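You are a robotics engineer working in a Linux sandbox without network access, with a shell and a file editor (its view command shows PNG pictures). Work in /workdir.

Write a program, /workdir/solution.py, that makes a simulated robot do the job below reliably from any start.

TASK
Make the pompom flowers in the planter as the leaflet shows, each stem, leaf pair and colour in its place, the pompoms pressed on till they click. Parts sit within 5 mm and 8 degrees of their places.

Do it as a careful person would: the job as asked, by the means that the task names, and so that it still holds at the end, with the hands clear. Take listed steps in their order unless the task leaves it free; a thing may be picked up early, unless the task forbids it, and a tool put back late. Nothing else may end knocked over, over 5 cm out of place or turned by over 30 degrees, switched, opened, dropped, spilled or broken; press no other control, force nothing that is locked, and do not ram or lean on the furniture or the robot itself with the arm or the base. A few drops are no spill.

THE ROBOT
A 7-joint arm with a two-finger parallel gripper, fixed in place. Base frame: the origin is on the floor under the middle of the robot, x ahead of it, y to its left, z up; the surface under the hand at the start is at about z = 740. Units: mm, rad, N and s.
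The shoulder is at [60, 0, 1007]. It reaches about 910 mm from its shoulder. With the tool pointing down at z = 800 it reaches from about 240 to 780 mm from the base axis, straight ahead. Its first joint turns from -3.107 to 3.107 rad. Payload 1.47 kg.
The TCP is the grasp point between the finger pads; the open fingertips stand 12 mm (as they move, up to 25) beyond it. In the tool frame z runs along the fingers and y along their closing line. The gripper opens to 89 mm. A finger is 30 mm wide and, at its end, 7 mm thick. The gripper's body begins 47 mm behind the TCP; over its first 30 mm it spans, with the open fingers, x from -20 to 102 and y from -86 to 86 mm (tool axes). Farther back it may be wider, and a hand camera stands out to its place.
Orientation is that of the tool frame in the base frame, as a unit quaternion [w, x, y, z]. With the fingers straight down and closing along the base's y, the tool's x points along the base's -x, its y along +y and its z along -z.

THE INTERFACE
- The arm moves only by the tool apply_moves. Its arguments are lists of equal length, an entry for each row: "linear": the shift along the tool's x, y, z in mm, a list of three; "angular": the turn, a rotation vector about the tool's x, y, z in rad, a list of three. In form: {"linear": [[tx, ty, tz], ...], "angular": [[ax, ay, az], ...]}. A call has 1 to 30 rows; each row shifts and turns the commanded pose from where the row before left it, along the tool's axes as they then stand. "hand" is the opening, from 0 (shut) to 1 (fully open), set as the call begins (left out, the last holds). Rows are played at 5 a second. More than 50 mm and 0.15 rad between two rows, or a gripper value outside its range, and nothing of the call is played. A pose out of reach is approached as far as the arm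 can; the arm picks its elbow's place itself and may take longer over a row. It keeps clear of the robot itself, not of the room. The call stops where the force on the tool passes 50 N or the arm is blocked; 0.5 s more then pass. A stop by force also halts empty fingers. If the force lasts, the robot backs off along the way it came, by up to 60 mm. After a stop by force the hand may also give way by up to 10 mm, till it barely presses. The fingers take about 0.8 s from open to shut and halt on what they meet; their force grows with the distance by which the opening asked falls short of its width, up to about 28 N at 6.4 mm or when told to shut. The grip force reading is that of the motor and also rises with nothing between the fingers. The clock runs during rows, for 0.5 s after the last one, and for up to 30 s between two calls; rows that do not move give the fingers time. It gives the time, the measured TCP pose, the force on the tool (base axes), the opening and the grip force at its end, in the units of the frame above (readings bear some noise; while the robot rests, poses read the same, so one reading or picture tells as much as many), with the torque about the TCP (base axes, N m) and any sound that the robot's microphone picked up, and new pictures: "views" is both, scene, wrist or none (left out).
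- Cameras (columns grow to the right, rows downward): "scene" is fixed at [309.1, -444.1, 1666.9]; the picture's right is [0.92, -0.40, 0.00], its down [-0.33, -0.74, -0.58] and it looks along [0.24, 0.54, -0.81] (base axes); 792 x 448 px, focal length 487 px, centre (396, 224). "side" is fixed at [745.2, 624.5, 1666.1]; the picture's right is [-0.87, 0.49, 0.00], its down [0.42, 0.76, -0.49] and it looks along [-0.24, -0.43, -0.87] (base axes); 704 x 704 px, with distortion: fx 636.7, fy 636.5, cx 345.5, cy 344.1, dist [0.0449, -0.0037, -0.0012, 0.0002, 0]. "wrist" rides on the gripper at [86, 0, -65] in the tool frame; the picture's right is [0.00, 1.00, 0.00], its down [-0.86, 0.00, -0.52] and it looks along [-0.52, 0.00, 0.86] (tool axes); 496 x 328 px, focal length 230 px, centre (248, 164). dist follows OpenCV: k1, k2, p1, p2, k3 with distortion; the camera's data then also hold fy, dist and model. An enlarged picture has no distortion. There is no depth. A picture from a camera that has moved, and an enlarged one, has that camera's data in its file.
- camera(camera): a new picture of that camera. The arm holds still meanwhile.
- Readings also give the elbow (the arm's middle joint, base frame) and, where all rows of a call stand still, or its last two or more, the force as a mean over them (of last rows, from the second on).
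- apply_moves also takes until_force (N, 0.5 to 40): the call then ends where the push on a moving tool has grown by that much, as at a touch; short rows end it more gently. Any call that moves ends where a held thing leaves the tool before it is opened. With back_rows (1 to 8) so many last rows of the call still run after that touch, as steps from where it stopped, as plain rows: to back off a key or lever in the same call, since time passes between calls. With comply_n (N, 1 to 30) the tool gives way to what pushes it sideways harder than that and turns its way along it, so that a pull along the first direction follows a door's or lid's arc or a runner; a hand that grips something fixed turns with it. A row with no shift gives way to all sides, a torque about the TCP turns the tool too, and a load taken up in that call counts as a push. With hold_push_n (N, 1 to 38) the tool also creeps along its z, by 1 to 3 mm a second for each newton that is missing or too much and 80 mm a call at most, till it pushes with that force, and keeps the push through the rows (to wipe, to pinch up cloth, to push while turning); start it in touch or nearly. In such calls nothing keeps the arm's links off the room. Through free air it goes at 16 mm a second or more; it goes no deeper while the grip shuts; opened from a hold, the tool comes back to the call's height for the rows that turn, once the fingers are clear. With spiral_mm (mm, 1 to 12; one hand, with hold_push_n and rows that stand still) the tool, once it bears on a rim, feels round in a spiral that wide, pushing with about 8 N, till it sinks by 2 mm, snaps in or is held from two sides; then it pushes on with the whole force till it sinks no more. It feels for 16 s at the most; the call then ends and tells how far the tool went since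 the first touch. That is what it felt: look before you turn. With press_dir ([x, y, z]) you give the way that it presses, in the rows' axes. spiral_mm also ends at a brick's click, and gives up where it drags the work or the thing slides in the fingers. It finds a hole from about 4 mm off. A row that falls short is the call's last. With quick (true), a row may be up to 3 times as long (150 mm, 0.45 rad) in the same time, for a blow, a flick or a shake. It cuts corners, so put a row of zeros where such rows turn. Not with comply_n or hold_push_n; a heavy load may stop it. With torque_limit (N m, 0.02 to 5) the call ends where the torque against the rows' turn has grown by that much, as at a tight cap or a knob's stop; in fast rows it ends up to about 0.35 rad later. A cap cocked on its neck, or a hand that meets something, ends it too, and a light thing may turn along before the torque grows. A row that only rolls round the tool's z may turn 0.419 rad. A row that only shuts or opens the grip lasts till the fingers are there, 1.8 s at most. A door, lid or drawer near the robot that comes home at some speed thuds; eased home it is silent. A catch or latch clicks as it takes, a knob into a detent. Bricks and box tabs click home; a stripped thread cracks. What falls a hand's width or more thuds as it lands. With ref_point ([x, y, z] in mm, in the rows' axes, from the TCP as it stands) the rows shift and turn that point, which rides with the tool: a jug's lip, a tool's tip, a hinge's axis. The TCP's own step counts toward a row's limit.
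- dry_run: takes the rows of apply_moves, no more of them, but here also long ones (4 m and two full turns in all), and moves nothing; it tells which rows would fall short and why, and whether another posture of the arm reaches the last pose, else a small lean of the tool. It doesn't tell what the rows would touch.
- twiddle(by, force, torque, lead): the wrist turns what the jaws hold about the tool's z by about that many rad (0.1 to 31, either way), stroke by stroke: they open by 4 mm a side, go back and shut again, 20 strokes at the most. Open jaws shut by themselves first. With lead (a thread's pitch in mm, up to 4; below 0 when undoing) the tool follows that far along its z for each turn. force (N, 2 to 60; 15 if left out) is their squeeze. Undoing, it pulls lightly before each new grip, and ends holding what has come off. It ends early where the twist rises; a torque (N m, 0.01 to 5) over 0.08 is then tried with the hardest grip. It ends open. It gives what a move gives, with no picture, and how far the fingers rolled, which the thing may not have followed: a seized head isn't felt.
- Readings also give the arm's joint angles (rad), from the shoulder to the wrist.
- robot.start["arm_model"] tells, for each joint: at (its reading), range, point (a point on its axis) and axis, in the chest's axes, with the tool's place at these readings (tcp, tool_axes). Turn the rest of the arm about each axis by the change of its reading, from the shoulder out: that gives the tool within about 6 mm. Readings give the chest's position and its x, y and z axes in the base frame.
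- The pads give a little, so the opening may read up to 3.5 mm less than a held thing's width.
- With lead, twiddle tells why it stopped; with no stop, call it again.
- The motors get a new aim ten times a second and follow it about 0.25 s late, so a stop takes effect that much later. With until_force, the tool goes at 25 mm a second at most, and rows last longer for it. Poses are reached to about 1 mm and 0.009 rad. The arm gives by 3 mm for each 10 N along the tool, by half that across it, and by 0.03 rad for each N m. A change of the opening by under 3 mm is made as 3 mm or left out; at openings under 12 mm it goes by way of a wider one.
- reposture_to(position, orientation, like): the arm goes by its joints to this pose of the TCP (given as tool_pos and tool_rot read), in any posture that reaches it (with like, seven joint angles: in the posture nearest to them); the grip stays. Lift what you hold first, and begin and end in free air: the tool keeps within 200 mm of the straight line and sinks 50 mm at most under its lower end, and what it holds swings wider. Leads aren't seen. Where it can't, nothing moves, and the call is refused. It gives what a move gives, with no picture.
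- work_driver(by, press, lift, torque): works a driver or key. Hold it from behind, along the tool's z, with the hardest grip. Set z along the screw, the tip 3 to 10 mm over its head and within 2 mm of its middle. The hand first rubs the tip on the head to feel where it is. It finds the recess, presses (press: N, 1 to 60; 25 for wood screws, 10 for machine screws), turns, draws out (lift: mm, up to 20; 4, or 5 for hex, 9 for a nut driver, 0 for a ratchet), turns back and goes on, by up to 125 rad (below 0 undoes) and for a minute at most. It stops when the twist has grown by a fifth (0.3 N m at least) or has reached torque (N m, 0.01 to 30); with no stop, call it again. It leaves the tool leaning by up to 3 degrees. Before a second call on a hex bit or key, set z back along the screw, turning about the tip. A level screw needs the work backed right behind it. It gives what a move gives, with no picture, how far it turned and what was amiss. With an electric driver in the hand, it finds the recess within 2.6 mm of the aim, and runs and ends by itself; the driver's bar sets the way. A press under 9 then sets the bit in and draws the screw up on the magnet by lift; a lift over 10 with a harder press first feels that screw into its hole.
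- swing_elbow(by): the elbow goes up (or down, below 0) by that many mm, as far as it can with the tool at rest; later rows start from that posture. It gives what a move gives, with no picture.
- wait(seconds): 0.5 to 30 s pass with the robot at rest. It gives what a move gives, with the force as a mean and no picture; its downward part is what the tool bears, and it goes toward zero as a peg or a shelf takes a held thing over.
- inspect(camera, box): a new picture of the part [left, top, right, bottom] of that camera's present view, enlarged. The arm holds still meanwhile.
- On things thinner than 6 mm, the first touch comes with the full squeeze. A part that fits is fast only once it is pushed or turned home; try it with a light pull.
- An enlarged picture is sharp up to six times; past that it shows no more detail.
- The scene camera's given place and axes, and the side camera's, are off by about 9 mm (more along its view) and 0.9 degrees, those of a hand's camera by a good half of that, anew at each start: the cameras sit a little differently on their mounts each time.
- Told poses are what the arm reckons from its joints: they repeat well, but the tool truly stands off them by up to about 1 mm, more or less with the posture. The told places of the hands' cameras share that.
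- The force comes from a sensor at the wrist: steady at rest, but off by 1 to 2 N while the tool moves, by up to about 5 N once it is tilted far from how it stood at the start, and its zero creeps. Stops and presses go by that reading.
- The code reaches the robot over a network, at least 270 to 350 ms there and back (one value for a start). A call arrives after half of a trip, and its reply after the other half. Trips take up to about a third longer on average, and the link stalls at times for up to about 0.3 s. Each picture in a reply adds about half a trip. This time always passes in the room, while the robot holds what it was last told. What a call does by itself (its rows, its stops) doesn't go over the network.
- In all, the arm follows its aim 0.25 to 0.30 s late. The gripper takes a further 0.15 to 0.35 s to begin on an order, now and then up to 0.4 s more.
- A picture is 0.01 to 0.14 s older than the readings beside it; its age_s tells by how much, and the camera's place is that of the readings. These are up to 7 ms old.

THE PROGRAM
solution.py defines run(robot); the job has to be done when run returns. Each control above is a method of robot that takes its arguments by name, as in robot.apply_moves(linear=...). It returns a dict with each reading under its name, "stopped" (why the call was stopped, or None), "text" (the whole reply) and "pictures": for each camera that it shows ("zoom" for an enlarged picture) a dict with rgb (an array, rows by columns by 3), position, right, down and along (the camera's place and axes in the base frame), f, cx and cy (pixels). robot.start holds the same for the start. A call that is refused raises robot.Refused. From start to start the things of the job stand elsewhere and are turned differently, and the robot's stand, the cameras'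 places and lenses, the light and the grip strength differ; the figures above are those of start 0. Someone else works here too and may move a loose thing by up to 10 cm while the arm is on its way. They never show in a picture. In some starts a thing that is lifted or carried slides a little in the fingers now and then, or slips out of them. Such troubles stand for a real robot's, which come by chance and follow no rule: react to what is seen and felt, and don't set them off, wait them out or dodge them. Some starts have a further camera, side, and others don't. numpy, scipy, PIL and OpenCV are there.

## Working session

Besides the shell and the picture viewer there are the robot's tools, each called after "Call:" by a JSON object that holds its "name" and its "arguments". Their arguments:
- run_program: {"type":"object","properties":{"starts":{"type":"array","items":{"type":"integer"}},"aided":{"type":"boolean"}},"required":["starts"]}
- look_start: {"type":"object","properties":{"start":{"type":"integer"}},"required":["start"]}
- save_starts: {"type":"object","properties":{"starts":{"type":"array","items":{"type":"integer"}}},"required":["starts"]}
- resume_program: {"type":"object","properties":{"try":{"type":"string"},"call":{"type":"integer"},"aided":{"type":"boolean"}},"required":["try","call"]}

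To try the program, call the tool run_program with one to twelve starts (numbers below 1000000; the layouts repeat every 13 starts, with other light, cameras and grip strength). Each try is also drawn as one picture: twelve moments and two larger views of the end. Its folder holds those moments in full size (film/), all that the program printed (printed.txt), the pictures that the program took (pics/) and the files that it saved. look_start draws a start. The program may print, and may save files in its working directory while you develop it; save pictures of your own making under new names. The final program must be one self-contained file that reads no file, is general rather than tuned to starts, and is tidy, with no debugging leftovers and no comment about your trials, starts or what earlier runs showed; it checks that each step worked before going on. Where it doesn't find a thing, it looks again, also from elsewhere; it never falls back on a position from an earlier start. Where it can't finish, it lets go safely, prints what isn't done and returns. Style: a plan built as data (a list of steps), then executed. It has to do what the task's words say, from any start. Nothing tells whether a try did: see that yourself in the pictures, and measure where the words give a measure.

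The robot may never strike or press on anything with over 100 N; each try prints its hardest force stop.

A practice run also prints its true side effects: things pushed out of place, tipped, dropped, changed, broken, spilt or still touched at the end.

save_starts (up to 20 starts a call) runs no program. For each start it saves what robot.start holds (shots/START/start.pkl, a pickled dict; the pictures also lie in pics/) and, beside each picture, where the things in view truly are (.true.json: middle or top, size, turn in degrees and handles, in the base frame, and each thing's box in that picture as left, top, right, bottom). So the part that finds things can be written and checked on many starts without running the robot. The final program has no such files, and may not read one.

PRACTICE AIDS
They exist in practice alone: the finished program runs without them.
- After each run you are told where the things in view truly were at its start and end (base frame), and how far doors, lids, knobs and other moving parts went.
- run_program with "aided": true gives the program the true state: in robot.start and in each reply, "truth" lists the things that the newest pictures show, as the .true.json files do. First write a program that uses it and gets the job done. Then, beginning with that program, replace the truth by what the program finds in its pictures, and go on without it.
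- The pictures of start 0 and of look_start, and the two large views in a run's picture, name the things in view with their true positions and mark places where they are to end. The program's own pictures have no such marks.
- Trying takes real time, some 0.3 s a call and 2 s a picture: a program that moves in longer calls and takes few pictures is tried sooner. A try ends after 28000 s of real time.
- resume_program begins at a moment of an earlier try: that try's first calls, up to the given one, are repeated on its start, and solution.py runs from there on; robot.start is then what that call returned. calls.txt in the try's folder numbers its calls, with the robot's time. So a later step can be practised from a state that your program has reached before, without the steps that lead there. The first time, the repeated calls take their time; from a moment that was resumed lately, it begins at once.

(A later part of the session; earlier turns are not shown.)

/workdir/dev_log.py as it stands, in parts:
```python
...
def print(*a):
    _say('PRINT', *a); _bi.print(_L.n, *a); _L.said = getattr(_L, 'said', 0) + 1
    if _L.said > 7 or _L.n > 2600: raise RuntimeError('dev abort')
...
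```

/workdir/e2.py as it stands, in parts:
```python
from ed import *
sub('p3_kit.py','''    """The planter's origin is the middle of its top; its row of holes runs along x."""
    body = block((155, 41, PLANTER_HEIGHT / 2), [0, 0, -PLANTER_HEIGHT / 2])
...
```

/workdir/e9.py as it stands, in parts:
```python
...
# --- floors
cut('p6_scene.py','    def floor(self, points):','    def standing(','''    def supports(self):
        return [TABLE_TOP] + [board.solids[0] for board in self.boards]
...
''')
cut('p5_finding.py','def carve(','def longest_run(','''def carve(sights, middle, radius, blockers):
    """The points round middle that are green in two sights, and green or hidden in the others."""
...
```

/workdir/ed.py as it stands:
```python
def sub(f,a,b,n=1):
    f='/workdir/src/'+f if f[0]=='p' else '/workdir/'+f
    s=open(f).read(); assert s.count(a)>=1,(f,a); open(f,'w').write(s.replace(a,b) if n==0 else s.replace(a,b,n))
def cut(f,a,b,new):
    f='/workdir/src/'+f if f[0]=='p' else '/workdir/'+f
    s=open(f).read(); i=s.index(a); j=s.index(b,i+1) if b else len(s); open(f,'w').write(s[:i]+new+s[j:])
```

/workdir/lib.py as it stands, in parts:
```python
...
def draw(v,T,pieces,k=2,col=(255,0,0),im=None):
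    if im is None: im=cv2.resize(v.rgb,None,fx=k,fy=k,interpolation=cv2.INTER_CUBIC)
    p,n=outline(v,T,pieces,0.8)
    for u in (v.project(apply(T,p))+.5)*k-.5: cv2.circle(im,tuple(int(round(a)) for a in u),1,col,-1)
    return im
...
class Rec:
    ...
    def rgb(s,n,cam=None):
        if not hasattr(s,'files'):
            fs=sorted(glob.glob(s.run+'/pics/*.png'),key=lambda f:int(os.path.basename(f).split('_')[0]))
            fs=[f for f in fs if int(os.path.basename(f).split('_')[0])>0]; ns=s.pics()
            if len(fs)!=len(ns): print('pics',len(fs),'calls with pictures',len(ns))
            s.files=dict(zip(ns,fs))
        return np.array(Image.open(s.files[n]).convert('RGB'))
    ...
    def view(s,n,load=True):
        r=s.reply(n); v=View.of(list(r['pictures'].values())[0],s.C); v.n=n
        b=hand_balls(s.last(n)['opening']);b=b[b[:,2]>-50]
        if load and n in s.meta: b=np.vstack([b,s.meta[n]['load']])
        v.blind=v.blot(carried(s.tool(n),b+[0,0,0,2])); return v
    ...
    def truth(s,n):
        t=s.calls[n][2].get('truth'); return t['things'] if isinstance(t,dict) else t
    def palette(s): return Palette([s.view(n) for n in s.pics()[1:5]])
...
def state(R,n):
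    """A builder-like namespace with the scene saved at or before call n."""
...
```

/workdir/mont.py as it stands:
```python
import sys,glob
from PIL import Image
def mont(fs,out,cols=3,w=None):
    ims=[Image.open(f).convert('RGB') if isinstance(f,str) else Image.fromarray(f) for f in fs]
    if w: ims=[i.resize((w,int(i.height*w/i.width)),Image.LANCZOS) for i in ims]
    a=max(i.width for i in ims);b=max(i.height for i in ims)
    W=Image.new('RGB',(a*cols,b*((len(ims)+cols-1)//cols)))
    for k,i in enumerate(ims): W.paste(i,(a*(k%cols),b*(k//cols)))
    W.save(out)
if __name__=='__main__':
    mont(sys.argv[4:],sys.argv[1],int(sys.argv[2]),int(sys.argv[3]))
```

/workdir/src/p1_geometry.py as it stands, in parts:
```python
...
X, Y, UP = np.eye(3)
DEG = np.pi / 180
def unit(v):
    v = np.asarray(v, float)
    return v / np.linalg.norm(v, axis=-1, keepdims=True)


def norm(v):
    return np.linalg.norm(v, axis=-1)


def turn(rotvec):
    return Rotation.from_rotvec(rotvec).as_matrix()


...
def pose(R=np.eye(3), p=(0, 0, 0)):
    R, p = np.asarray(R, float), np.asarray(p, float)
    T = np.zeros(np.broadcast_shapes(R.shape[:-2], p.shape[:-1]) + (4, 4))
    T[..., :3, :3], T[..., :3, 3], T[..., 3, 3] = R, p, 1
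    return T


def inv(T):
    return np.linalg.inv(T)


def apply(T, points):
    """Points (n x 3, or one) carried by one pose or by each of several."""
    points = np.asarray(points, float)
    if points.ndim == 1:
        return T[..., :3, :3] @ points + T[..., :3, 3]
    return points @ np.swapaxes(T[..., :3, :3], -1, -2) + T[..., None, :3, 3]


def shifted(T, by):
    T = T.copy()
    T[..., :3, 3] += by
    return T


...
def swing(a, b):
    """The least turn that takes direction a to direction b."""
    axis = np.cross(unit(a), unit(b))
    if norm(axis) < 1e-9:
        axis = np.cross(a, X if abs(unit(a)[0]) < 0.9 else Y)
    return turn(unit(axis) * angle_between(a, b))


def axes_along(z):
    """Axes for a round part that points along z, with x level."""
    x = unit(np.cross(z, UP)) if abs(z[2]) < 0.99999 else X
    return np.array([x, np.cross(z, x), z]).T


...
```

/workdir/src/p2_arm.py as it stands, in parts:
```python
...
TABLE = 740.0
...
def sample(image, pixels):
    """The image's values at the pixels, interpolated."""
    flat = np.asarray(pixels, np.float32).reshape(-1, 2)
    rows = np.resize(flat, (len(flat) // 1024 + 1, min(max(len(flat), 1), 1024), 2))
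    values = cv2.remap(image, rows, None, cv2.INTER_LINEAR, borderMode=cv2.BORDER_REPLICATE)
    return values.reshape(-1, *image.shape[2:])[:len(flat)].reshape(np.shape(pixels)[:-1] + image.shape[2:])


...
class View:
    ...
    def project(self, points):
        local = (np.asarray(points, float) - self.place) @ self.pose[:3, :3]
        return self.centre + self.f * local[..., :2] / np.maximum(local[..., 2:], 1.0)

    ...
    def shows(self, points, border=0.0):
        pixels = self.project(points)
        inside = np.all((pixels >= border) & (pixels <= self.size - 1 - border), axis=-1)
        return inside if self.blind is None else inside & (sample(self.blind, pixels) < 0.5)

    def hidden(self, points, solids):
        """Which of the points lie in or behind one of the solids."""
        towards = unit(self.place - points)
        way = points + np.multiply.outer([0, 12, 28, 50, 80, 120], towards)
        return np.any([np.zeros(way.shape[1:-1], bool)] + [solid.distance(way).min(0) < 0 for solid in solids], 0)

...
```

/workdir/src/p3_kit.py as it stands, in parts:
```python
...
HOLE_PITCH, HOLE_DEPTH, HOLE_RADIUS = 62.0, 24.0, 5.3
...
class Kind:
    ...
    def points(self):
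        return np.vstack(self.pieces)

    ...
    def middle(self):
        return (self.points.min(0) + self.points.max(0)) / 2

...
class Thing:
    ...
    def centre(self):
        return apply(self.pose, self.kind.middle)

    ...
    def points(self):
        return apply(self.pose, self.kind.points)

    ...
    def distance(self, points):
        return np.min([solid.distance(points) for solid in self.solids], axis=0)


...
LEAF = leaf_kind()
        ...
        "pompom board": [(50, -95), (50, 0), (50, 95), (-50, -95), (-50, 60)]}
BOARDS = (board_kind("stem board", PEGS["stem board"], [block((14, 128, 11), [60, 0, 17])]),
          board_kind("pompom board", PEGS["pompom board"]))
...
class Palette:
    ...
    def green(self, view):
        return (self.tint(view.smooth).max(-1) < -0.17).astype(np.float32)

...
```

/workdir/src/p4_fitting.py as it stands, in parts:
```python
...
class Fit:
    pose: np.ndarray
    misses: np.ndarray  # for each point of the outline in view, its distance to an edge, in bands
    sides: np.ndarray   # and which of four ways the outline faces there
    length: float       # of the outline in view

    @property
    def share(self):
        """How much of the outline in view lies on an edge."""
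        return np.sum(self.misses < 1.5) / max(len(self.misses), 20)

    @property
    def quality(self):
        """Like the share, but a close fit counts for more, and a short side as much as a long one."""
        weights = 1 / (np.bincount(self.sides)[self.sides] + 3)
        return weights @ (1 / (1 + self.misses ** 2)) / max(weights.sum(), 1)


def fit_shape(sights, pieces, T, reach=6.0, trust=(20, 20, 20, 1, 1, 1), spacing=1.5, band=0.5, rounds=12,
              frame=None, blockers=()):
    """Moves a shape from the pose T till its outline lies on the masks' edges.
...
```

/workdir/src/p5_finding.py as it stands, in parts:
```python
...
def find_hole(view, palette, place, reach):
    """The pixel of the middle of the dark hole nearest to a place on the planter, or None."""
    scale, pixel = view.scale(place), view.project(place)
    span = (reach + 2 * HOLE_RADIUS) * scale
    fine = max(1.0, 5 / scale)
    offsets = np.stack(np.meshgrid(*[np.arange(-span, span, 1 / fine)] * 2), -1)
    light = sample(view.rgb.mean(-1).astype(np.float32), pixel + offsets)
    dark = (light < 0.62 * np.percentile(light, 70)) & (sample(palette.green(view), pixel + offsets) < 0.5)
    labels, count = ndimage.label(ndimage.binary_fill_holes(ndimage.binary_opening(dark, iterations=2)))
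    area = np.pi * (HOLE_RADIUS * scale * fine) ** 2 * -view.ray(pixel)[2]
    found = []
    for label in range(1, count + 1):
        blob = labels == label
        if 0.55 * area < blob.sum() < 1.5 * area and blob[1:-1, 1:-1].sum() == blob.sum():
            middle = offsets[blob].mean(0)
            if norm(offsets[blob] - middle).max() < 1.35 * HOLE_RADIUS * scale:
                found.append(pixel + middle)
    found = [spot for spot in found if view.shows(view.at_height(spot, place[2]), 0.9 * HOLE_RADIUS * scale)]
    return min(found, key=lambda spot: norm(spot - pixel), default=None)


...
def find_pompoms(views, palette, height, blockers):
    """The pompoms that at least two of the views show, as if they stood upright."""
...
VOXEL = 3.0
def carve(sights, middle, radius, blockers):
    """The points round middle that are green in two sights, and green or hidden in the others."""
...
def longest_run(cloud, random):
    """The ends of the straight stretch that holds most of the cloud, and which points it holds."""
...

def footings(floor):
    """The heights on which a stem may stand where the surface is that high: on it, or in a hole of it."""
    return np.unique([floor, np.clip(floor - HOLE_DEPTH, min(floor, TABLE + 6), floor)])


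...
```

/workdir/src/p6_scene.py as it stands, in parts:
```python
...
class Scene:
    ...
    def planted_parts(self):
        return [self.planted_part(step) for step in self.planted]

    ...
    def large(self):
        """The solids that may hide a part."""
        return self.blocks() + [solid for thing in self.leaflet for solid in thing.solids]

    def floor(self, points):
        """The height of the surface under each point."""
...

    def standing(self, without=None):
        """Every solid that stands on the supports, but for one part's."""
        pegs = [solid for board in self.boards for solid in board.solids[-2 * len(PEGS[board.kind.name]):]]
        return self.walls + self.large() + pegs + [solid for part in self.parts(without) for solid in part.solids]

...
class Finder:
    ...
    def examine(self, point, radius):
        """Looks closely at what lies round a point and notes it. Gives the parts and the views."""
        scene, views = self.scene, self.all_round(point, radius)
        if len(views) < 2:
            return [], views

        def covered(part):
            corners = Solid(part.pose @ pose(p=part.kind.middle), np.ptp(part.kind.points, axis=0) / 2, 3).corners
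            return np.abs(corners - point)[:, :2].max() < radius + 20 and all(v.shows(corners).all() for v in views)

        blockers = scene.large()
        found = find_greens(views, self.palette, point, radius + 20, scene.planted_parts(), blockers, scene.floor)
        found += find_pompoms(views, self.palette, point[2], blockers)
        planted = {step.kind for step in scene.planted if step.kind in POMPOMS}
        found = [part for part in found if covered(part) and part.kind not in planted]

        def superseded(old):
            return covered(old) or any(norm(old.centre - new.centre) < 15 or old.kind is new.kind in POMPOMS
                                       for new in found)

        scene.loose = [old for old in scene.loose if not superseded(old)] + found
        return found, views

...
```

```bash
cd /workdir && grep -v "829.1[45]\] [01] \|812.6[3-5]\] [012] " v/b1.txt | cut -c1-200 | head -70; python - <<'E'
exec(open('lib.py').read())
for run in ('105','108','109','110','111','113','114'):
    R=Rec('023_start'+run);b=state(R,min(R.states))
    B=[x for x in b.scene.boards if x.kind is BOARDS[0]][0]
    print(run,[apply(inv(B.pose),x['centre'])[:2].round(1).tolist() for x in R.truth(0) if 'stem' in x['name'] and x['tilt']==0])
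E
```

```text
023_start108 56 MISS leaf pair [469.0, 264.0, 749.0] 89 at [484.3 267.  810. ] 125.0 [52, 54, 56]
024_start118 54 MISS leaf pair [649.0, 302.0, 755.0] 89 at [601.6 328.5 810. ] 125.0 [50, 52, 54]
024_start118 208 MISS leaf pair [649.0, 302.0, 755.0] 90 at [604.3 325.8 810. ] 125.0 [204, 206, 208]
024_start118 286 MISS leaf pair [649.0, 302.0, 755.0] 90 at [601.2 328.  810. ] 125.0 [282, 284, 286]
024_start118 552 MISS leaf pair [649.0, 302.0, 755.0] 90 at [621.1 301.2 810. ] 125.0 [548, 550, 552]
024_start118 828 MISS leaf pair [649.0, 302.0, 755.0] 90 at [604.2 326.6 810. ] 125.0 [824, 826, 828]
024_start118 834 MISS leaf pair [649.0, 302.0, 755.0] 90 at [621.8 302.2 810. ] 125.0 [830, 832, 834]
024_start124 481 FALSE short stem [663.01  57.73 745.95] 89 true medium stem [668.0, 43.0, 745.0] 90
024_start124 547 FALSE short stem [662.88  58.52 745.33] 89 true medium stem [668.0, 43.0, 745.0] 90
024_start124 669 FALSE short stem [663.93  54.2  745.46] 89 true medium stem [668.0, 43.0, 745.0] 90
024_start124 865 FALSE short stem [663.58  58.84 742.98] 86 true medium stem [668.0, 43.0, 745.0] 90
024_start124 1054 FALSE short stem [663.92  54.96 745.2 ] 90 true medium stem [668.0, 43.0, 745.0] 90
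024_start124 1237 FALSE short stem [ 349.35 -385.87  744.9 ] 90 true medium stem [338.0, -394.0, 745.0] 90
024_start126 295 FALSE short stem [526.32  85.06 744.88] 90 true medium stem [538.0, 71.0, 745.0] 90
024_start126 491 FALSE short stem [527.02  84.63 744.88] 90 true medium stem [538.0, 71.0, 745.0] 90
024_start126 552 FALSE short stem [526.83  85.24 745.32] 89 true medium stem [538.0, 71.0, 745.0] 90
024_start126 615 FALSE short stem [526.84  84.62 744.88] 91 true medium stem [538.0, 71.0, 745.0] 90
024_start126 621 FALSE short stem [526.81  85.04 744.91] 91 true medium stem [538.0, 71.0, 745.0] 90
024_start126 627 FALSE short stem [535.37  80.27 757.55] 93 true medium stem [538.0, 71.0, 745.0] 90
024_start126 681 FALSE short stem [526.97  84.96 745.33] 89 true medium stem [538.0, 71.0, 745.0] 90
024_start126 687 MISS medium stem [538.0, 71.0, 745.0] 90 at [519.9 106.2 810. ] 125.0 [683, 685, 687]
024_start126 753 FALSE medium stem [529.36  81.27 745.59] 89 true medium stem [538.0, 71.0, 745.0] 90
024_start126 759 MISS medium stem [538.0, 71.0, 745.0] 90 at [510.7 118.1 810. ] 125.0 [755, 757, 759]
{'found': 977, 'near': 582, 'cases': 546, 't': 662.8934001922607, 'false': 127, 'miss': 9}
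105 [[58.0, -55.9], [58.6, 112.1], [58.7, 56.1], [58.1, -111.9], [58.9, 0.1]]
108 [[59.3, -55.7], [59.1, 111.9], [58.4, 55.9], [58.7, -111.7], [59.0, 0.6]]
109 [[59.6, -55.4], [59.8, 112.6], [59.8, 56.6], [60.6, -111.4], [59.7, 0.6], [-0.3, 0.7]]
110 [[58.9, -57.4], [58.2, 111.1], [59.1, 54.9], [58.8, -113.5], [59.0, -1.3]]
111 [[61.0, -56.0], [60.0, 111.9], [61.0, 55.8], [61.0, -111.9], [61.0, -0.1]]
113 [[61.3, -54.7], [60.8, 113.6], [60.6, 57.5], [61.1, -110.8], [60.5, 1.5]]
114 [[59.4, -55.8], [59.0, 112.0], [59.2, 56.4], [60.4, -112.5], [59.2, -0.2], [-0.5, -0.8]]
```

```bash
cd /workdir && cat > t56.py <<'E'
exec(open('lib.py').read())
import re
def case(run,n):
    R=Rec(run)
    for l in open('runs/'+run+'/log.txt'):
        m=re.match(r'\s*(\d+)\s+\d+ examine \[([^\]]*)\] ([\d.]+) -> .*\[((?:V\d+ ?)+)\]\]',l)
        if m and int(m[1])==n: c,r,ns=np.array(m[2].split(),float),float(m[3]),[int(v[1:]) for v in m[4].split()]
    later=[k for k in R.states if k>=n]
    b=state(R,min(later) if r==125 and later else n)
    return R,b,[R.view(k) for k in ns],c,r
if __name__=='__main__':
  ims=[]
  for a in sys.argv[1:]:
    run,n=a.split(':');R,b,views,c,r=case(run,int(n))
    sights=[(v,b.finder.palette.green(v)) for v in views]
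    cloud=carve(sights,c,r+20,b.scene.large())
    b.finder.all_round=lambda *a:views
    found,_=b.finder.examine(c,r)
    print(a,[(x.kind.name,x.centre,round(x.tilt/DEG)) for x in found])
    for v in views:
        im=v.rgb.copy()
        for u in v.project(cloud): cv2.circle(im,tuple(int(round(x)) for x in u),0,(255,255,0),-1)
        for f in found: draw(v,f.pose,f.kind.pieces,1,im=im)
        ims.append(im)
  mont(ims,'v/a.png',3,620)
E
python t56.py 024_start126:295 024_start124:481 024_start121:545 024_start118:54 2>&1 | cut -c1-300
```

```text
024_start126:295 [('leaf pair', array([582.84,  96.29, 748.6 ]), 90), ('short stem', array([526.32,  85.06, 744.88]), 90)]
024_start124:481 [('short stem', array([663.01,  57.73, 745.95]), 89)]
024_start121:545 [('leaf pair', array([714.77, 265.55, 756.44]), 0), ('leaf pair', array([631.61, 270.55, 756.44]), 0), ('short stem', array([763.92, 233.07, 748.58]), 85)]
024_start118:54 [('leaf pair', array([584.34, 378.7 , 756.44]), 0), ('medium stem', array([622.16, 230.86, 807.15]), 0), ('short stem', array([566.17, 231.32, 812.65]), 0), ('short stem', array([678.15, 230.31, 790.65]), 0)]
```

View /workdir/v/a.png

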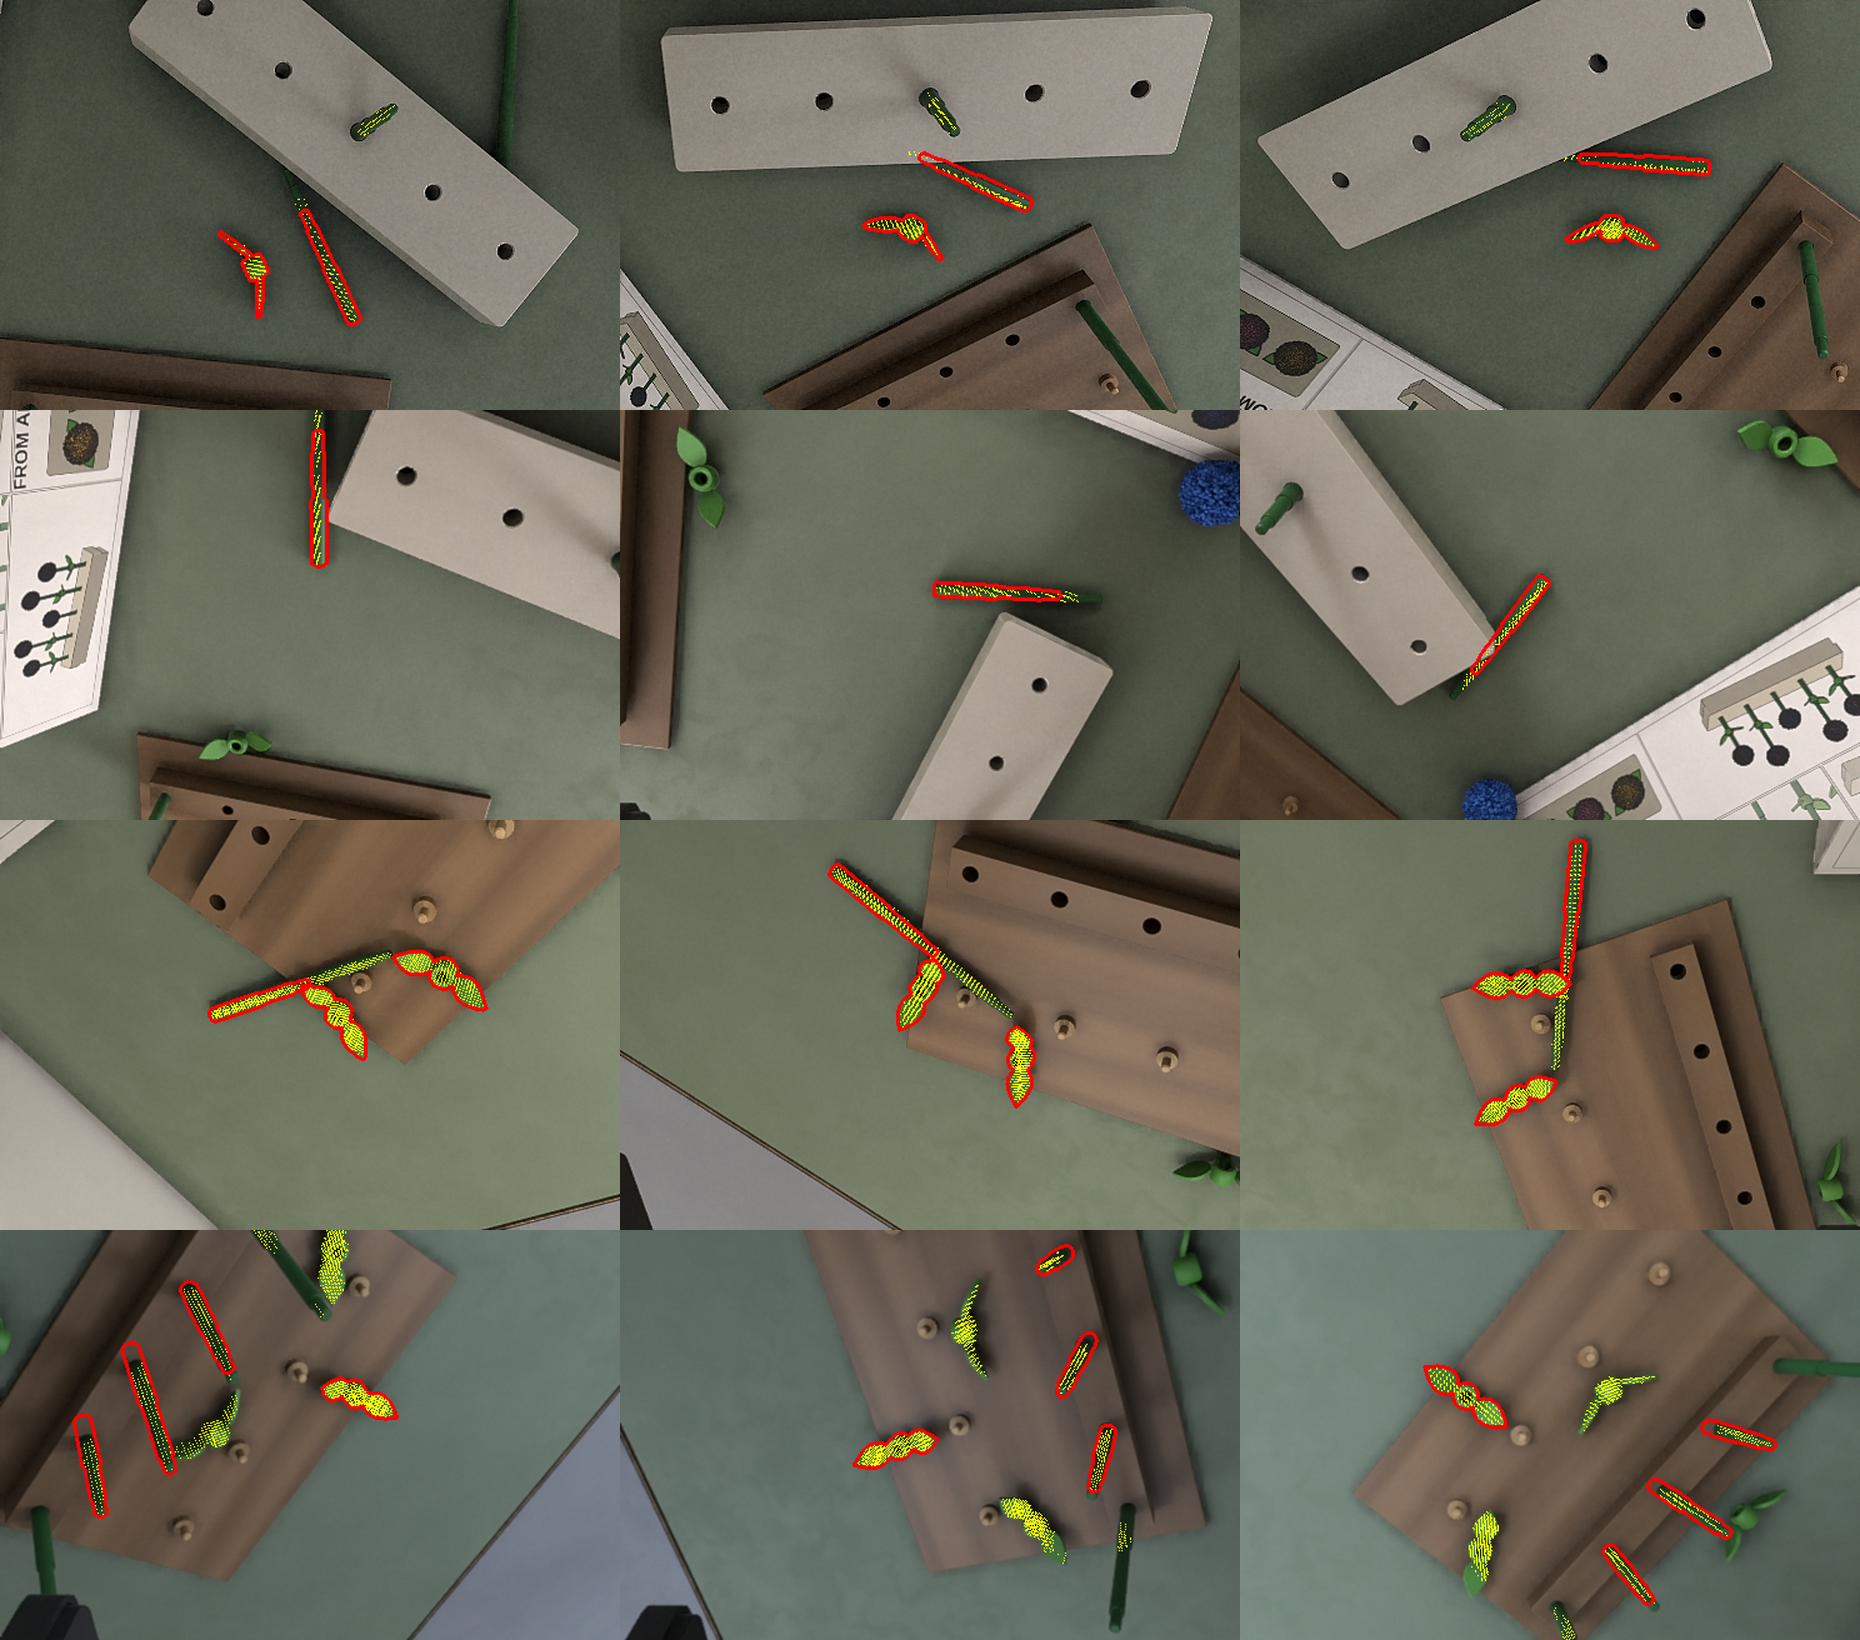

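```bash
cd /workdir && cat > t57.py <<'E'
exec(open('t56.py').read().split("if __name__")[0])
_g=guesses
def guesses(ends,*a):
    g=_g(ends,*a);print('ends',ends[0],ends[1],'len %.0f'%norm(ends[1]-ends[0]),len(g));return g
_f=fit_part
def fit_part(part,*a,**k):
    f=_f(part,*a,**k)
    if part.kind not in POMPOMS: t=Thing(part.kind,f.pose);print('   ',part.kind.name,t.centre,round(t.tilt/DEG),'share %.2f len %.0f low %.1f'%(f.share,f.length,t.points[:,2].min()))
    return f
for a in sys.argv[1:]:
    run,n=a.split(':');R,b,views,c,r=case(run,int(n));print(a)
    b.finder.all_round=lambda *a:views
    found,_=b.finder.examine(c,r)
    print([(x.kind.name,x.centre,round(x.tilt/DEG)) for x in found])
E
python t57.py 024_start118:54 023_start108:56 023_start109:304 023_start109:322 2>&1 | cut -c1-300
```

```text
024_start118:54
ends [583.16 409.79 745.52] [586.6  346.8  762.64] len 65 8
    leaf pair [584.34 378.7  755.62] 2 share 0.82 len 441 low 745.0
    leaf pair [584.34 378.7  755.62] 2 share 0.82 len 441 low 745.0
ends [494.58 291.53 756.25] [532.65 314.05 760.94] len 44 16
    leaf pair [505.34 299.73 756.16] 3 share 0.75 len 424 low 745.4
    leaf pair [505.34 299.73 756.16] 3 share 0.75 len 424 low 745.4
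ends [667.23 302.52 754.13] [619.09 306.   757.74] len 48 16
    leaf pair [649.7  301.82 754.39] 90 share 0.47 len 504 low 745.7
    leaf pair [649.64 301.67 754.63] 88 share 0.51 len 506 low 745.8
ends [621.84 231.19 768.49] [622.15 231.73 867.5 ] len 99 2
    short stem [622.3  230.73 811.75] 0 share 0.68 len 290 low 767.1
    medium stem [622.16 230.85 806.25] 0 share 0.84 len 314 low 745.1
ends [566.27 232.13 768.47] [566.34 231.01 864.5 ] len 96 2
    short stem [566.17 231.32 812.09] 0 share 0.75 len 320 low 767.4
    medium stem [566.22 231.15 806.12] 0 share 0.84 len 318 low 745.0
ends [678.35 231.74 768.45] [677.92 230.58 834.53] len 66 1
    short stem [678.15 230.31 789.8 ] 0 share 0.92 len 206 low 745.1
ends [585.23 363.43 770.28] [582.1  399.47 770.98] len 36 16
    leaf pair [584.34 378.7  755.61] 2 share 0.82 len 441 low 745.0
    leaf pair [584.34 378.7  755.61] 2 share 0.82 len 441 low 745.0
ends [586.33 390.84 741.17] [580.75 410.55 749.36] len 22 0
ends [653.06 307.23 740.16] [645.59 304.52 774.58] len 35 0
ends [528.9  308.99 771.08] [492.9  287.98 771.18] len 42 16
    leaf pair [505.34 299.73 756.16] 3 share 0.75 len 424 low 745.4
    leaf pair [505.35 299.72 756.15] 3 share 0.75 len 424 low 745.4
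ends [512.44 232.6  795.4 ] [510.53 233.07 822.52] len 27 1
    short stem [510.19 232.12 810.31] 0 share 0.78 len 200 low 765.6
ends [514.43 308.73 740.5 ] [526.81 310.86 749.17] len 15 0
[('leaf pair', array([584.34, 378.7 , 756.44]), 0), ('medium stem', array([622.16, 230.86, 807.15]), 0), ('short stem', array([566.17, 231.32, 812.65]), 0), ('short stem', array([678.15, 230.31, 790.65]), 0)]
023_start108:56
ends [496.84 281.91 746.39] [454.54 249.17 751.59] len 54 8
    leaf pair [468.62 263.82 746.46] 88 share 0.71 len 496 low 736.5
    leaf pair [468.63 263.83 746.44] 88 share 0.70 len 496 low 736.5
ends [625.94 295.55 742.9 ] [618.82 273.79 775.5 ] len 40 16
    leaf pair [623.69 297.11 741.  ] 129 share 0.30 len 288 low 709.3
    leaf pair [624.92 282.86 758.2 ] 111 share 0.28 len 274 low 727.7
ends [626.07 285.24 740.11] [626.4  259.93 772.04] len 41 16
    leaf pair [633.38 268.2  755.9 ] 4 share 0.76 len 462 low 745.1
    leaf pair [633.38 268.23 755.89] 3 share 0.77 len 462 low 745.0
ends [466.91 261.66 738.92] [477.58 253.92 774.4 ] len 38 0
ends [459.52 257.99 741.57] [438.76 256.03 751.28] len 23 0
[]
023_start109:304
ends [556.87 228.6  747.22] [617.01 249.29 748.72] len 64 8
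    leaf pair [588.51 239.54 745.96] 90 share 0.74 len 498 low 737.2
    leaf pair [588.5  239.56 745.92] 90 share 0.74 len 498 low 737.1
ends [585.61 250.08 741.76] [586.31 239.85 765.39] len 26 0
[]
023_start109:322
ends [627.48 461.21 748.06] [610.86 520.78 750.44] len 62 8
    leaf pair [620.48 489.52 747.82] 4 share 0.85 len 471 low 736.9
    leaf pair [620.48 489.52 747.82] 4 share 0.85 len 471 low 736.9
ends [522.06 422.41 752.17] [523.82 482.67 755.97] len 60 8
    leaf pair [522.91 452.12 753.95] 1 share 0.79 len 488 low 743.4
    leaf pair [522.91 452.12 753.95] 1 share 0.79 len 488 low 743.4
ends [600.89 369.04 749.66] [643.83 410.11 755.31] len 60 8
    leaf pair [620.84 388.74 754.12] 3 share 0.79 len 494 low 743.3
    leaf pair [620.84 388.74 754.12] 3 share 0.79 len 494 low 743.3
ends [626.97 459.84 759.94] [610.29 511.41 761.76] len 54 8
    leaf pair [620.48 489.52 747.82] 4 share 0.85 len 471 low 736.9
    leaf pair [620.48 489.52 747.82] 4 share 0.85 len 471 low 736.9
ends [617.96 515.98 742.64] [632.39 472.45 744.85] len 46 16
    leaf pair [620.48 489.52 747.82] 4 share 0.85 len 471 low 736.9
    leaf pair [620.48 489.52 747.82] 4 share 0.85 len 471 low 736.9
ends [632.03 395.26 740.31] [642.57 408.78 751.86] len 21 0
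ends [523.47 464.84 740.43] [525.27 482.99 752.37] len 22 0
[('leaf pair', array([522.91, 452.12, 756.44]), 0), ('leaf pair', array([620.84, 388.74, 756.44]), 0)]
```

```bash
cd /workdir && cat > e10.py <<'E'
from ed import *
cut('p5_finding.py','def footings(floor):',None,'''def drawn_out(ends, sights, blockers):
    """The ends moved apart for as long as the pictures that show their line show it green."""
    axis = unit(ends[1] - ends[0])
    lines = ends[:, None] + np.multiply.outer(np.outer([-1, 1], np.arange(0, 80, VOXEL)), axis)
    points = lines + np.multiply.outer([-2.5, 0, 2.5], UP)[:, None, None]
    seen = np.array([view.shows(points) & ~view.hidden(points, blockers) for view, _ in sights])
    green = np.array([sample(mask, view.project(points)) > 0.3 for view, mask in sights])
    goes_on = ((green | ~seen).all(0) & seen.any(0)).any(0)
    return lines[[0, 1], np.cumprod(goes_on[:, 1:], axis=1).sum(1)]


def stem_guesses(ends, scene):
    """Kinds and poses of the stems that might stretch between two ends, the lower one first."""
    axis, length = unit(ends[1] - ends[0]), norm(ends[1] - ends[0])
    if axis[2] > 0.9:
        foot = ends[1] - (ends[1, 2] - scene.footing(ends[0])) / axis[2] * axis
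        return [(kind, pose(swing(UP, axis), foot)) for kind in STEMS if abs(norm(ends[1] - foot) - kind.length) < 17]
    return [(kind, pose(swing(UP, way), ends.mean(0) - kind.length / 2 * way))
            for kind in STEMS if -14 < kind.length - length < 22 for way in (axis, -axis)]


def leaf_guesses(ends):
    axis, length = unit(ends[1] - ends[0]), norm(ends[1] - ends[0])
    if axis[2] > 0.9 or not 28 < length < 110:
        return []
    across = unit(np.cross(UP, axis))
    slides = [0] if 52 < length < 76 else [length / 2 - 32, 32 - length / 2]
    rolls = np.array([axis, across, np.cross(axis, across)]).T @ turn(np.outer(np.arange(0, 360, 45) * DEG, X))
    return [(LEAF, pose(R, ends.mean(0) + slide * axis - R @ LEAF.middle)) for slide, R in product(slides, rolls)]


def settled(part, scene):
    """A part that is about at the floor's height rests on it. If about upright, a leaf pair stands
    exactly so; a stem may lean in its hole."""
    foot, axis = part.pose[:3, 3], part.pose[:3, 2]
    if part.kind is LEAF and part.tilt < 7 * DEG and abs(foot[2] - scene.floor(foot)) < 4:
        return Thing(LEAF, pose(swing(axis, UP) @ part.pose[:3, :3], [*part.centre[:2], scene.floor(foot)]))
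    if part.kind in STEMS and part.tilt < 10 * DEG:
        return Thing(part.kind, shifted(part.pose, (scene.footing(foot + HOLE_DEPTH * axis) - foot[2]) * axis))
    gap = (part.points[:, 2] - scene.floor(part.points)).min()
    axes = axes_along(axis) if part.kind in STEMS else part.pose[:3, :3]
    return Thing(part.kind, pose(axes, foot - gap * UP * (-5 < gap < (5 if part.kind in STEMS else 2))))


def likeliest(guesses, sights, palette, scene):
    """The part that accounts best for the pictures, fitted from the guesses; None if none fits."""
    views, blockers, fits = [view for view, _ in sights], scene.large(), []
    rough = [(kind, fit_shape(sights, kind.pieces, T, spacing=3, band=0.8, rounds=6, blockers=blockers))
             for kind, T in guesses]
    for kind, first in sorted(rough, key=lambda guess: -guess[1].evidence)[:3]:
        fit = fit_part(Thing(kind, first.pose), views, palette, 2.5, blockers=blockers)
        sunk = kind is LEAF and apply(fit.pose, kind.points)[:, 2].min() < TABLE - 5
        if first.share + fit.share > 1.1 and not sunk:
            part = settled(Thing(kind, fit.pose), scene)
            fits.append((first.evidence + fit.evidence - 10 * abs(part.pose[2, 3] - fit.pose[2, 3]), part))
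    return max(fits, key=lambda fit: fit[0])[1] if fits else None


def find_greens(views, palette, middle, radius, scene):
    """The loose stems and leaf pairs round middle."""
    sights = [(view, palette.green(view)) for view in views]
    cloud, random, found = carve(sights, middle, radius, scene.large()), np.random.default_rng(0), []
    for part in scene.planted_parts():
        cloud = cloud[part.distance(cloud) > 7]
    while len(cloud) > 25:
        ends, held = longest_run(cloud, random)
        if held.sum() < 25:
            break
        guesses, longer = stem_guesses(ends, scene) + leaf_guesses(ends), drawn_out(ends, sights, scene.large())
        if norm(longer - ends).sum() > 10:
            guesses += stem_guesses(longer, scene)
        part = likeliest(guesses, sights, palette, scene)
        if part and (held & (near := part.distance(cloud) < 7)).sum() > 15:
            held = near
            found += [part] * all(other.distance(part.centre) > 3 for other in found)
        cloud = cloud[~held]
    return found
''')
sub('p4_fitting.py','''    @property
    def quality(self):''','''    @property
    def evidence(self):
        """The length of outline that speaks for the fit, less what speaks against it."""
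        return (self.share - 0.45) * self.length

    @property
    def quality(self):''')
sub('p6_scene.py','''    def standing(self, without=None):''','''    def footing(self, point):
        """The height on which an upright stem stands at a point: the floor's, or the bottom's of a hole."""
        row = np.outer(np.arange(-2, 3), X)
        bottoms = [apply(self.planter, HOLE_PITCH * row - HOLE_DEPTH * UP)]
        bottoms += [apply(board.pose, RAIL_HOLES) for board in self.boards if board.kind is BOARDS[0]]
        return next((z for x, y, z in np.vstack(bottoms) if norm(point[:2] - [x, y]) < 8), self.floor(point))

    def standing(self, without=None):''')
sub('p6_scene.py','''        row = np.outer(np.arange(-2, 3), X)
        bottoms = [apply(self.planter, HOLE_PITCH * row - HOLE_DEPTH * UP)]
''','''        bottoms = [apply(self.planter, [[HOLE_PITCH * hole, 0, -HOLE_DEPTH] for hole in range(-2, 3)])]
''')
sub('p3_kit.py','''BOARDS = (''','''RAIL_HOLES = [(60, y, 6) for y in (-112, -56, 0, 56, 112)]
BOARDS = (''')
sub('p6_scene.py','''        blockers = scene.large()
        found = find_greens(views, self.palette, point, radius + 20, scene.planted_parts(), blockers, scene.floor)
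        found += find_pompoms(views, self.palette, point[2], blockers)
''','''        found = find_greens(views, self.palette, point, radius + 20, scene)
        found += find_pompoms(views, self.palette, point[2], scene.large())
''')
E
python e10.py && python t56.py 024_start126:295 024_start124:481 024_start121:545 024_start118:54 023_start108:56 023_start109:304 023_start109:322 2>&1 | cut -c1-400
```

```text
024_start126:295 [('leaf pair', array([582.84,  96.29, 748.6 ]), 90), ('medium stem', array([535.76,  71.65, 744.84]), 91)]
024_start124:481 []
024_start121:545 [('leaf pair', array([714.77, 265.55, 756.44]), 0), ('leaf pair', array([631.61, 270.55, 756.44]), 0), ('medium stem', array([717.38, 237.6 , 751.03]), 86)]
024_start118:54 [('leaf pair', array([584.34, 378.7 , 756.44]), 0), ('leaf pair', array([649.64, 301.67, 754.8 ]), 88), ('medium stem', array([622.16, 230.87, 807.14]), 0), ('medium stem', array([566.26, 231.23, 807.15]), 0), ('short stem', array([678.18, 230.36, 790.64]), 0)]
023_start108:56 [('leaf pair', array([468.62, 263.82, 749.91]), 88)]
023_start109:304 [('leaf pair', array([588.51, 239.54, 748.81]), 90)]
023_start109:322 [('leaf pair', array([620.48, 489.52, 750.44]), 0), ('leaf pair', array([620.84, 388.74, 756.44]), 0), ('leaf pair', array([522.91, 452.12, 756.44]), 0)]
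```

```bash
cd /workdir && sed -i 's/^_g=guesses/_g=stem_guesses/; s/^def guesses/def stem_guesses/' t57.py && python t57.py 024_start121:545 024_start121:558 2>&1 | cut -c1-300
```

```text
024_start121:545
ends [807.85 225.48 745.54] [623.53 258.1  752.53] len 187 0
ends [714.23 296.09 745.81] [716.57 232.65 761.72] len 65 0
    leaf pair [714.77 265.55 755.64] 1 share 0.69 len 452 low 745.1
    leaf pair [714.76 265.55 755.62] 1 share 0.69 len 452 low 745.1
    leaf pair [714.76 265.55 755.58] 1 share 0.68 len 452 low 745.0
ends [617.56 296.73 748.31] [645.76 242.57 767.06] len 64 0
    leaf pair [631.61 270.55 756.18] 2 share 0.74 len 452 low 745.5
    leaf pair [631.62 270.55 756.16] 2 share 0.74 len 452 low 745.5
    leaf pair [631.62 270.55 756.16] 2 share 0.74 len 452 low 745.5
ends [655.01 242.51 755.96] [700.18 236.63 757.46] len 46 0
ends [655.01 242.51 755.96] [777.49 226.58 760.04] len 124 2
    medium stem [717.38 237.6  750.76] 86 share 0.85 len 752 low 741.9
    medium stem [727.53 236.63 750.09] 90 share 0.62 len 754 low 745.1
    leaf pair [691.34 243.96 754.93] 170 share 0.17 len 460 low 741.4
ends [718.41 277.57 739.51] [714.15 297.95 752.09] len 24 0
ends [720.51 267.52 733.3 ] [714.15 297.95 752.09] len 36 0
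ends [710.84 285.32 769.39] [710.79 258.27 770.  ] len 27 0
ends [625.47 284.18 742.05] [618.06 297.9  751.79] len 18 0
ends [618.41 287.7  768.48] [641.89 248.46 770.08] len 46 0
ends [615.33 292.85 768.27] [644.97 243.31 770.28] len 58 0
    leaf pair [631.61 270.55 756.17] 2 share 0.74 len 452 low 745.5
    leaf pair [631.63 270.55 756.15] 2 share 0.74 len 452 low 745.5
    leaf pair [631.65 270.56 756.09] 2 share 0.74 len 452 low 745.4
[('leaf pair', array([714.77, 265.55, 756.44]), 0), ('leaf pair', array([631.61, 270.55, 756.44]), 0), ('medium stem', array([717.38, 237.6 , 751.03]), 86)]
024_start121:558
ends [806.73 224.68 745.67] [625.87 255.78 757.28] len 184 0
ends [712.86 297.19 755.71] [715.42 234.45 763.82] len 63 0
    leaf pair [714.78 265.63 755.63] 2 share 0.77 len 452 low 744.9
    leaf pair [714.78 265.62 755.63] 2 share 0.77 len 452 low 744.9
    leaf pair [714.78 265.63 755.63] 2 share 0.77 len 452 low 744.9
ends [619.15 294.36 746.43] [645.89 244.29 769.71] len 61 0
    leaf pair [631.65 270.68 755.74] 1 share 0.82 len 412 low 745.2
    leaf pair [631.65 270.68 755.74] 1 share 0.82 len 412 low 745.2
    leaf pair [631.65 270.68 755.74] 1 share 0.82 len 412 low 745.2
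ends [711.5  288.74 771.01] [714.14 240.73 771.5 ] len 48 0
    leaf pair [714.78 265.62 755.63] 2 share 0.77 len 452 low 744.9
    leaf pair [714.78 265.62 755.63] 2 share 0.77 len 452 low 744.9
    leaf pair [713.92 267.74 760.43] 171 share 0.37 len 423 low 749.0
ends [744.75 237.06 741.89] [807.76 231.2  744.95] len 63 0
ends [732.81 238.17 741.31] [807.76 231.2  744.95] len 75 2
    short stem [763.84 233.59 747.27] 85 share 0.93 len 562 low 738.8
    short stem [776.61 232.35 746.68] 93 share 0.78 len 560 low 741.3
    leaf pair [775.75 233.04 740.73] 9 share 0.19 len 472 low 729.4
ends [714.41 276.89 740.59] [716.84 295.83 751.  ] len 22 0
ends [714.04 240.97 742.36] [721.41 255.23 743.04] len 16 0
[('leaf pair', array([714.78, 265.62, 756.44]), 0), ('short stem', array([763.84, 233.59, 748.48]), 85)]
```

```bash
cd /workdir && python - <<'E'
from ed import *
sub('p5_finding.py','''    return [(kind, pose(swing(UP, way), ends.mean(0) - kind.length / 2 * way))
            for kind in STEMS if -14 < kind.length - length < 22 for way in (axis, -axis)]
''','''    found = []
    for kind, way in product(STEMS, (axis, -axis)):
        spare = length - kind.length    # may be another part that touches the stem
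        for slide in [] if spare < -22 else [0] if spare < 14 else [spare / 2, -spare / 2]:
            found.append((kind, pose(swing(UP, way), ends.mean(0) + (slide - kind.length / 2) * way)))
    return found
''')
E
python t56.py 024_start121:545 024_start121:558 2>&1 | cut -c1-400
(OMP_NUM_THREADS=1 OPENBLAS_NUM_THREADS=1 python t55.py 0 2 > v/b0.txt 2>&1 &  OMP_NUM_THREADS=1 OPENBLAS_NUM_THREADS=1 python t55.py 1 2 > v/b1.txt 2>&1; wait); cat v/b0.txt v/b1.txt | cut -c1-200 | head -90
```

```text
024_start121:545 [('long stem', array([731.29, 236.35, 750.73]), 86), ('leaf pair', array([631.61, 270.55, 756.44]), 0), ('leaf pair', array([714.76, 265.55, 756.44]), 0)]
024_start121:558 [('long stem', array([731.19, 236.48, 751.04]), 86), ('leaf pair', array([714.78, 265.63, 756.44]), 0)]
Still running in the background as job /tmp/bash_jobs.1000/df7e185a1076 (pid 7431).
```

```bash
cd /workdir && cat v/b0.txt v/b1.txt | grep -v start115 | cut -c1-200 | head -60; grep -c start115 v/b0.txt
```

```text
024_start119 595 FALSE medium stem [ 354.94 -376.47  745.1 ] 90 true long stem [341.0, -384.0, 745.0] 90
024_start119 830 MISS long stem [340.0, -421.0, 745.0] 90 at [ 373.2 -403.   810. ] 125.0 [826, 828, 830]
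024_start121 884 MISS long stem [331.0, -398.0, 745.0] 90 at [ 352.9 -386.6  810. ] 125.0 [880, 882, 884]
024_start121 1028 MISS long stem [733.0, 235.0, 750.0] 86 at [684.8 238.5 810. ] 125.0 [1024, 1026, 1028]
024_start121 1046 MISS long stem [329.0, -357.0, 745.0] 90 at [ 296.4 -386.2  810. ] 125.0 [1042, 1044, 1046]
024_start123 162 FALSE short stem [573.8  361.17 751.32] 89 true medium stem [593.0, 367.0, 751.0] 90
024_start123 1421 MISS long stem [733.0, 305.0, 823.0] 0 at [735.3 322.9 810. ] 125.0 [1417, 1419, 1421]
024_start123 1708 FALSE short stem [601.93 157.35 834.23] 8 true medium stem [604.0, 151.0, 827.0] 0
024_start125 685 FALSE short stem [327.15 359.64 760.57] 94 true medium stem [325.0, 354.0, 745.0] 90
024_start125 1362 FALSE short stem [339.54 313.13 745.89] 89 true medium stem [327.0, 320.0, 745.0] 90
{'found': 948, 'near': 662, 'cases': 613, 't': 767.2328078746796, 'false': 21, 'miss': 7}
024_start124 1472 FALSE short stem [ 345.45 -383.19  745.68] 93 true medium stem [333.0, -391.0, 745.0] 90
024_start126 491 FALSE short stem [527.02  84.63 744.88] 90 true medium stem [538.0, 71.0, 745.0] 90
024_start126 552 FALSE short stem [526.83  85.24 745.32] 89 true medium stem [538.0, 71.0, 745.0] 90
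024_start126 627 FALSE short stem [534.92  80.89 757.27] 92 true medium stem [538.0, 71.0, 745.0] 90
024_start126 681 FALSE short stem [526.89  84.98 745.2 ] 90 true medium stem [538.0, 71.0, 745.0] 90
024_start126 687 MISS medium stem [538.0, 71.0, 745.0] 90 at [519.9 106.2 810. ] 125.0 [683, 685, 687]
024_start126 759 MISS medium stem [538.0, 71.0, 745.0] 90 at [510.7 118.1 810. ] 125.0 [755, 757, 759]
{'found': 977, 'near': 582, 'cases': 546, 't': 710.8346831798553, 'false': 5, 'miss': 2}
18
```

```bash
cd /workdir && sed -i "s#mont(ims,'v/a.png',3,620)#mont(ims,'v/a.png',6,330)#" t56.py && python t56.py 024_start119:595 024_start119:830 024_start121:884 024_start123:162 024_start125:685 024_start125:1362 024_start124:1472 024_start126:491 2>&1 | cut -c1-300
```

```text
024_start119:595 [('medium stem', array([ 354.94, -376.47,  745.1 ]), 90)]
024_start119:830 []
024_start121:884 []
024_start123:162 [('short stem', array([573.8 , 361.17, 751.32]), 89), ('leaf pair', array([519.51, 322.55, 756.44]), 0), ('long stem', array([509.27, 288.07, 823.65]), 1)]
024_start125:685 [('short stem', array([327.15, 359.64, 760.57]), 94)]
024_start125:1362 [('short stem', array([339.54, 313.13, 745.89]), 89)]
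024_start124:1472 [('short stem', array([ 345.45, -383.19,  745.68]), 93)]
024_start126:491 [('leaf pair', array([583.39,  96.22, 749.05]), 91), ('short stem', array([527.02,  84.63, 744.88]), 90)]
```

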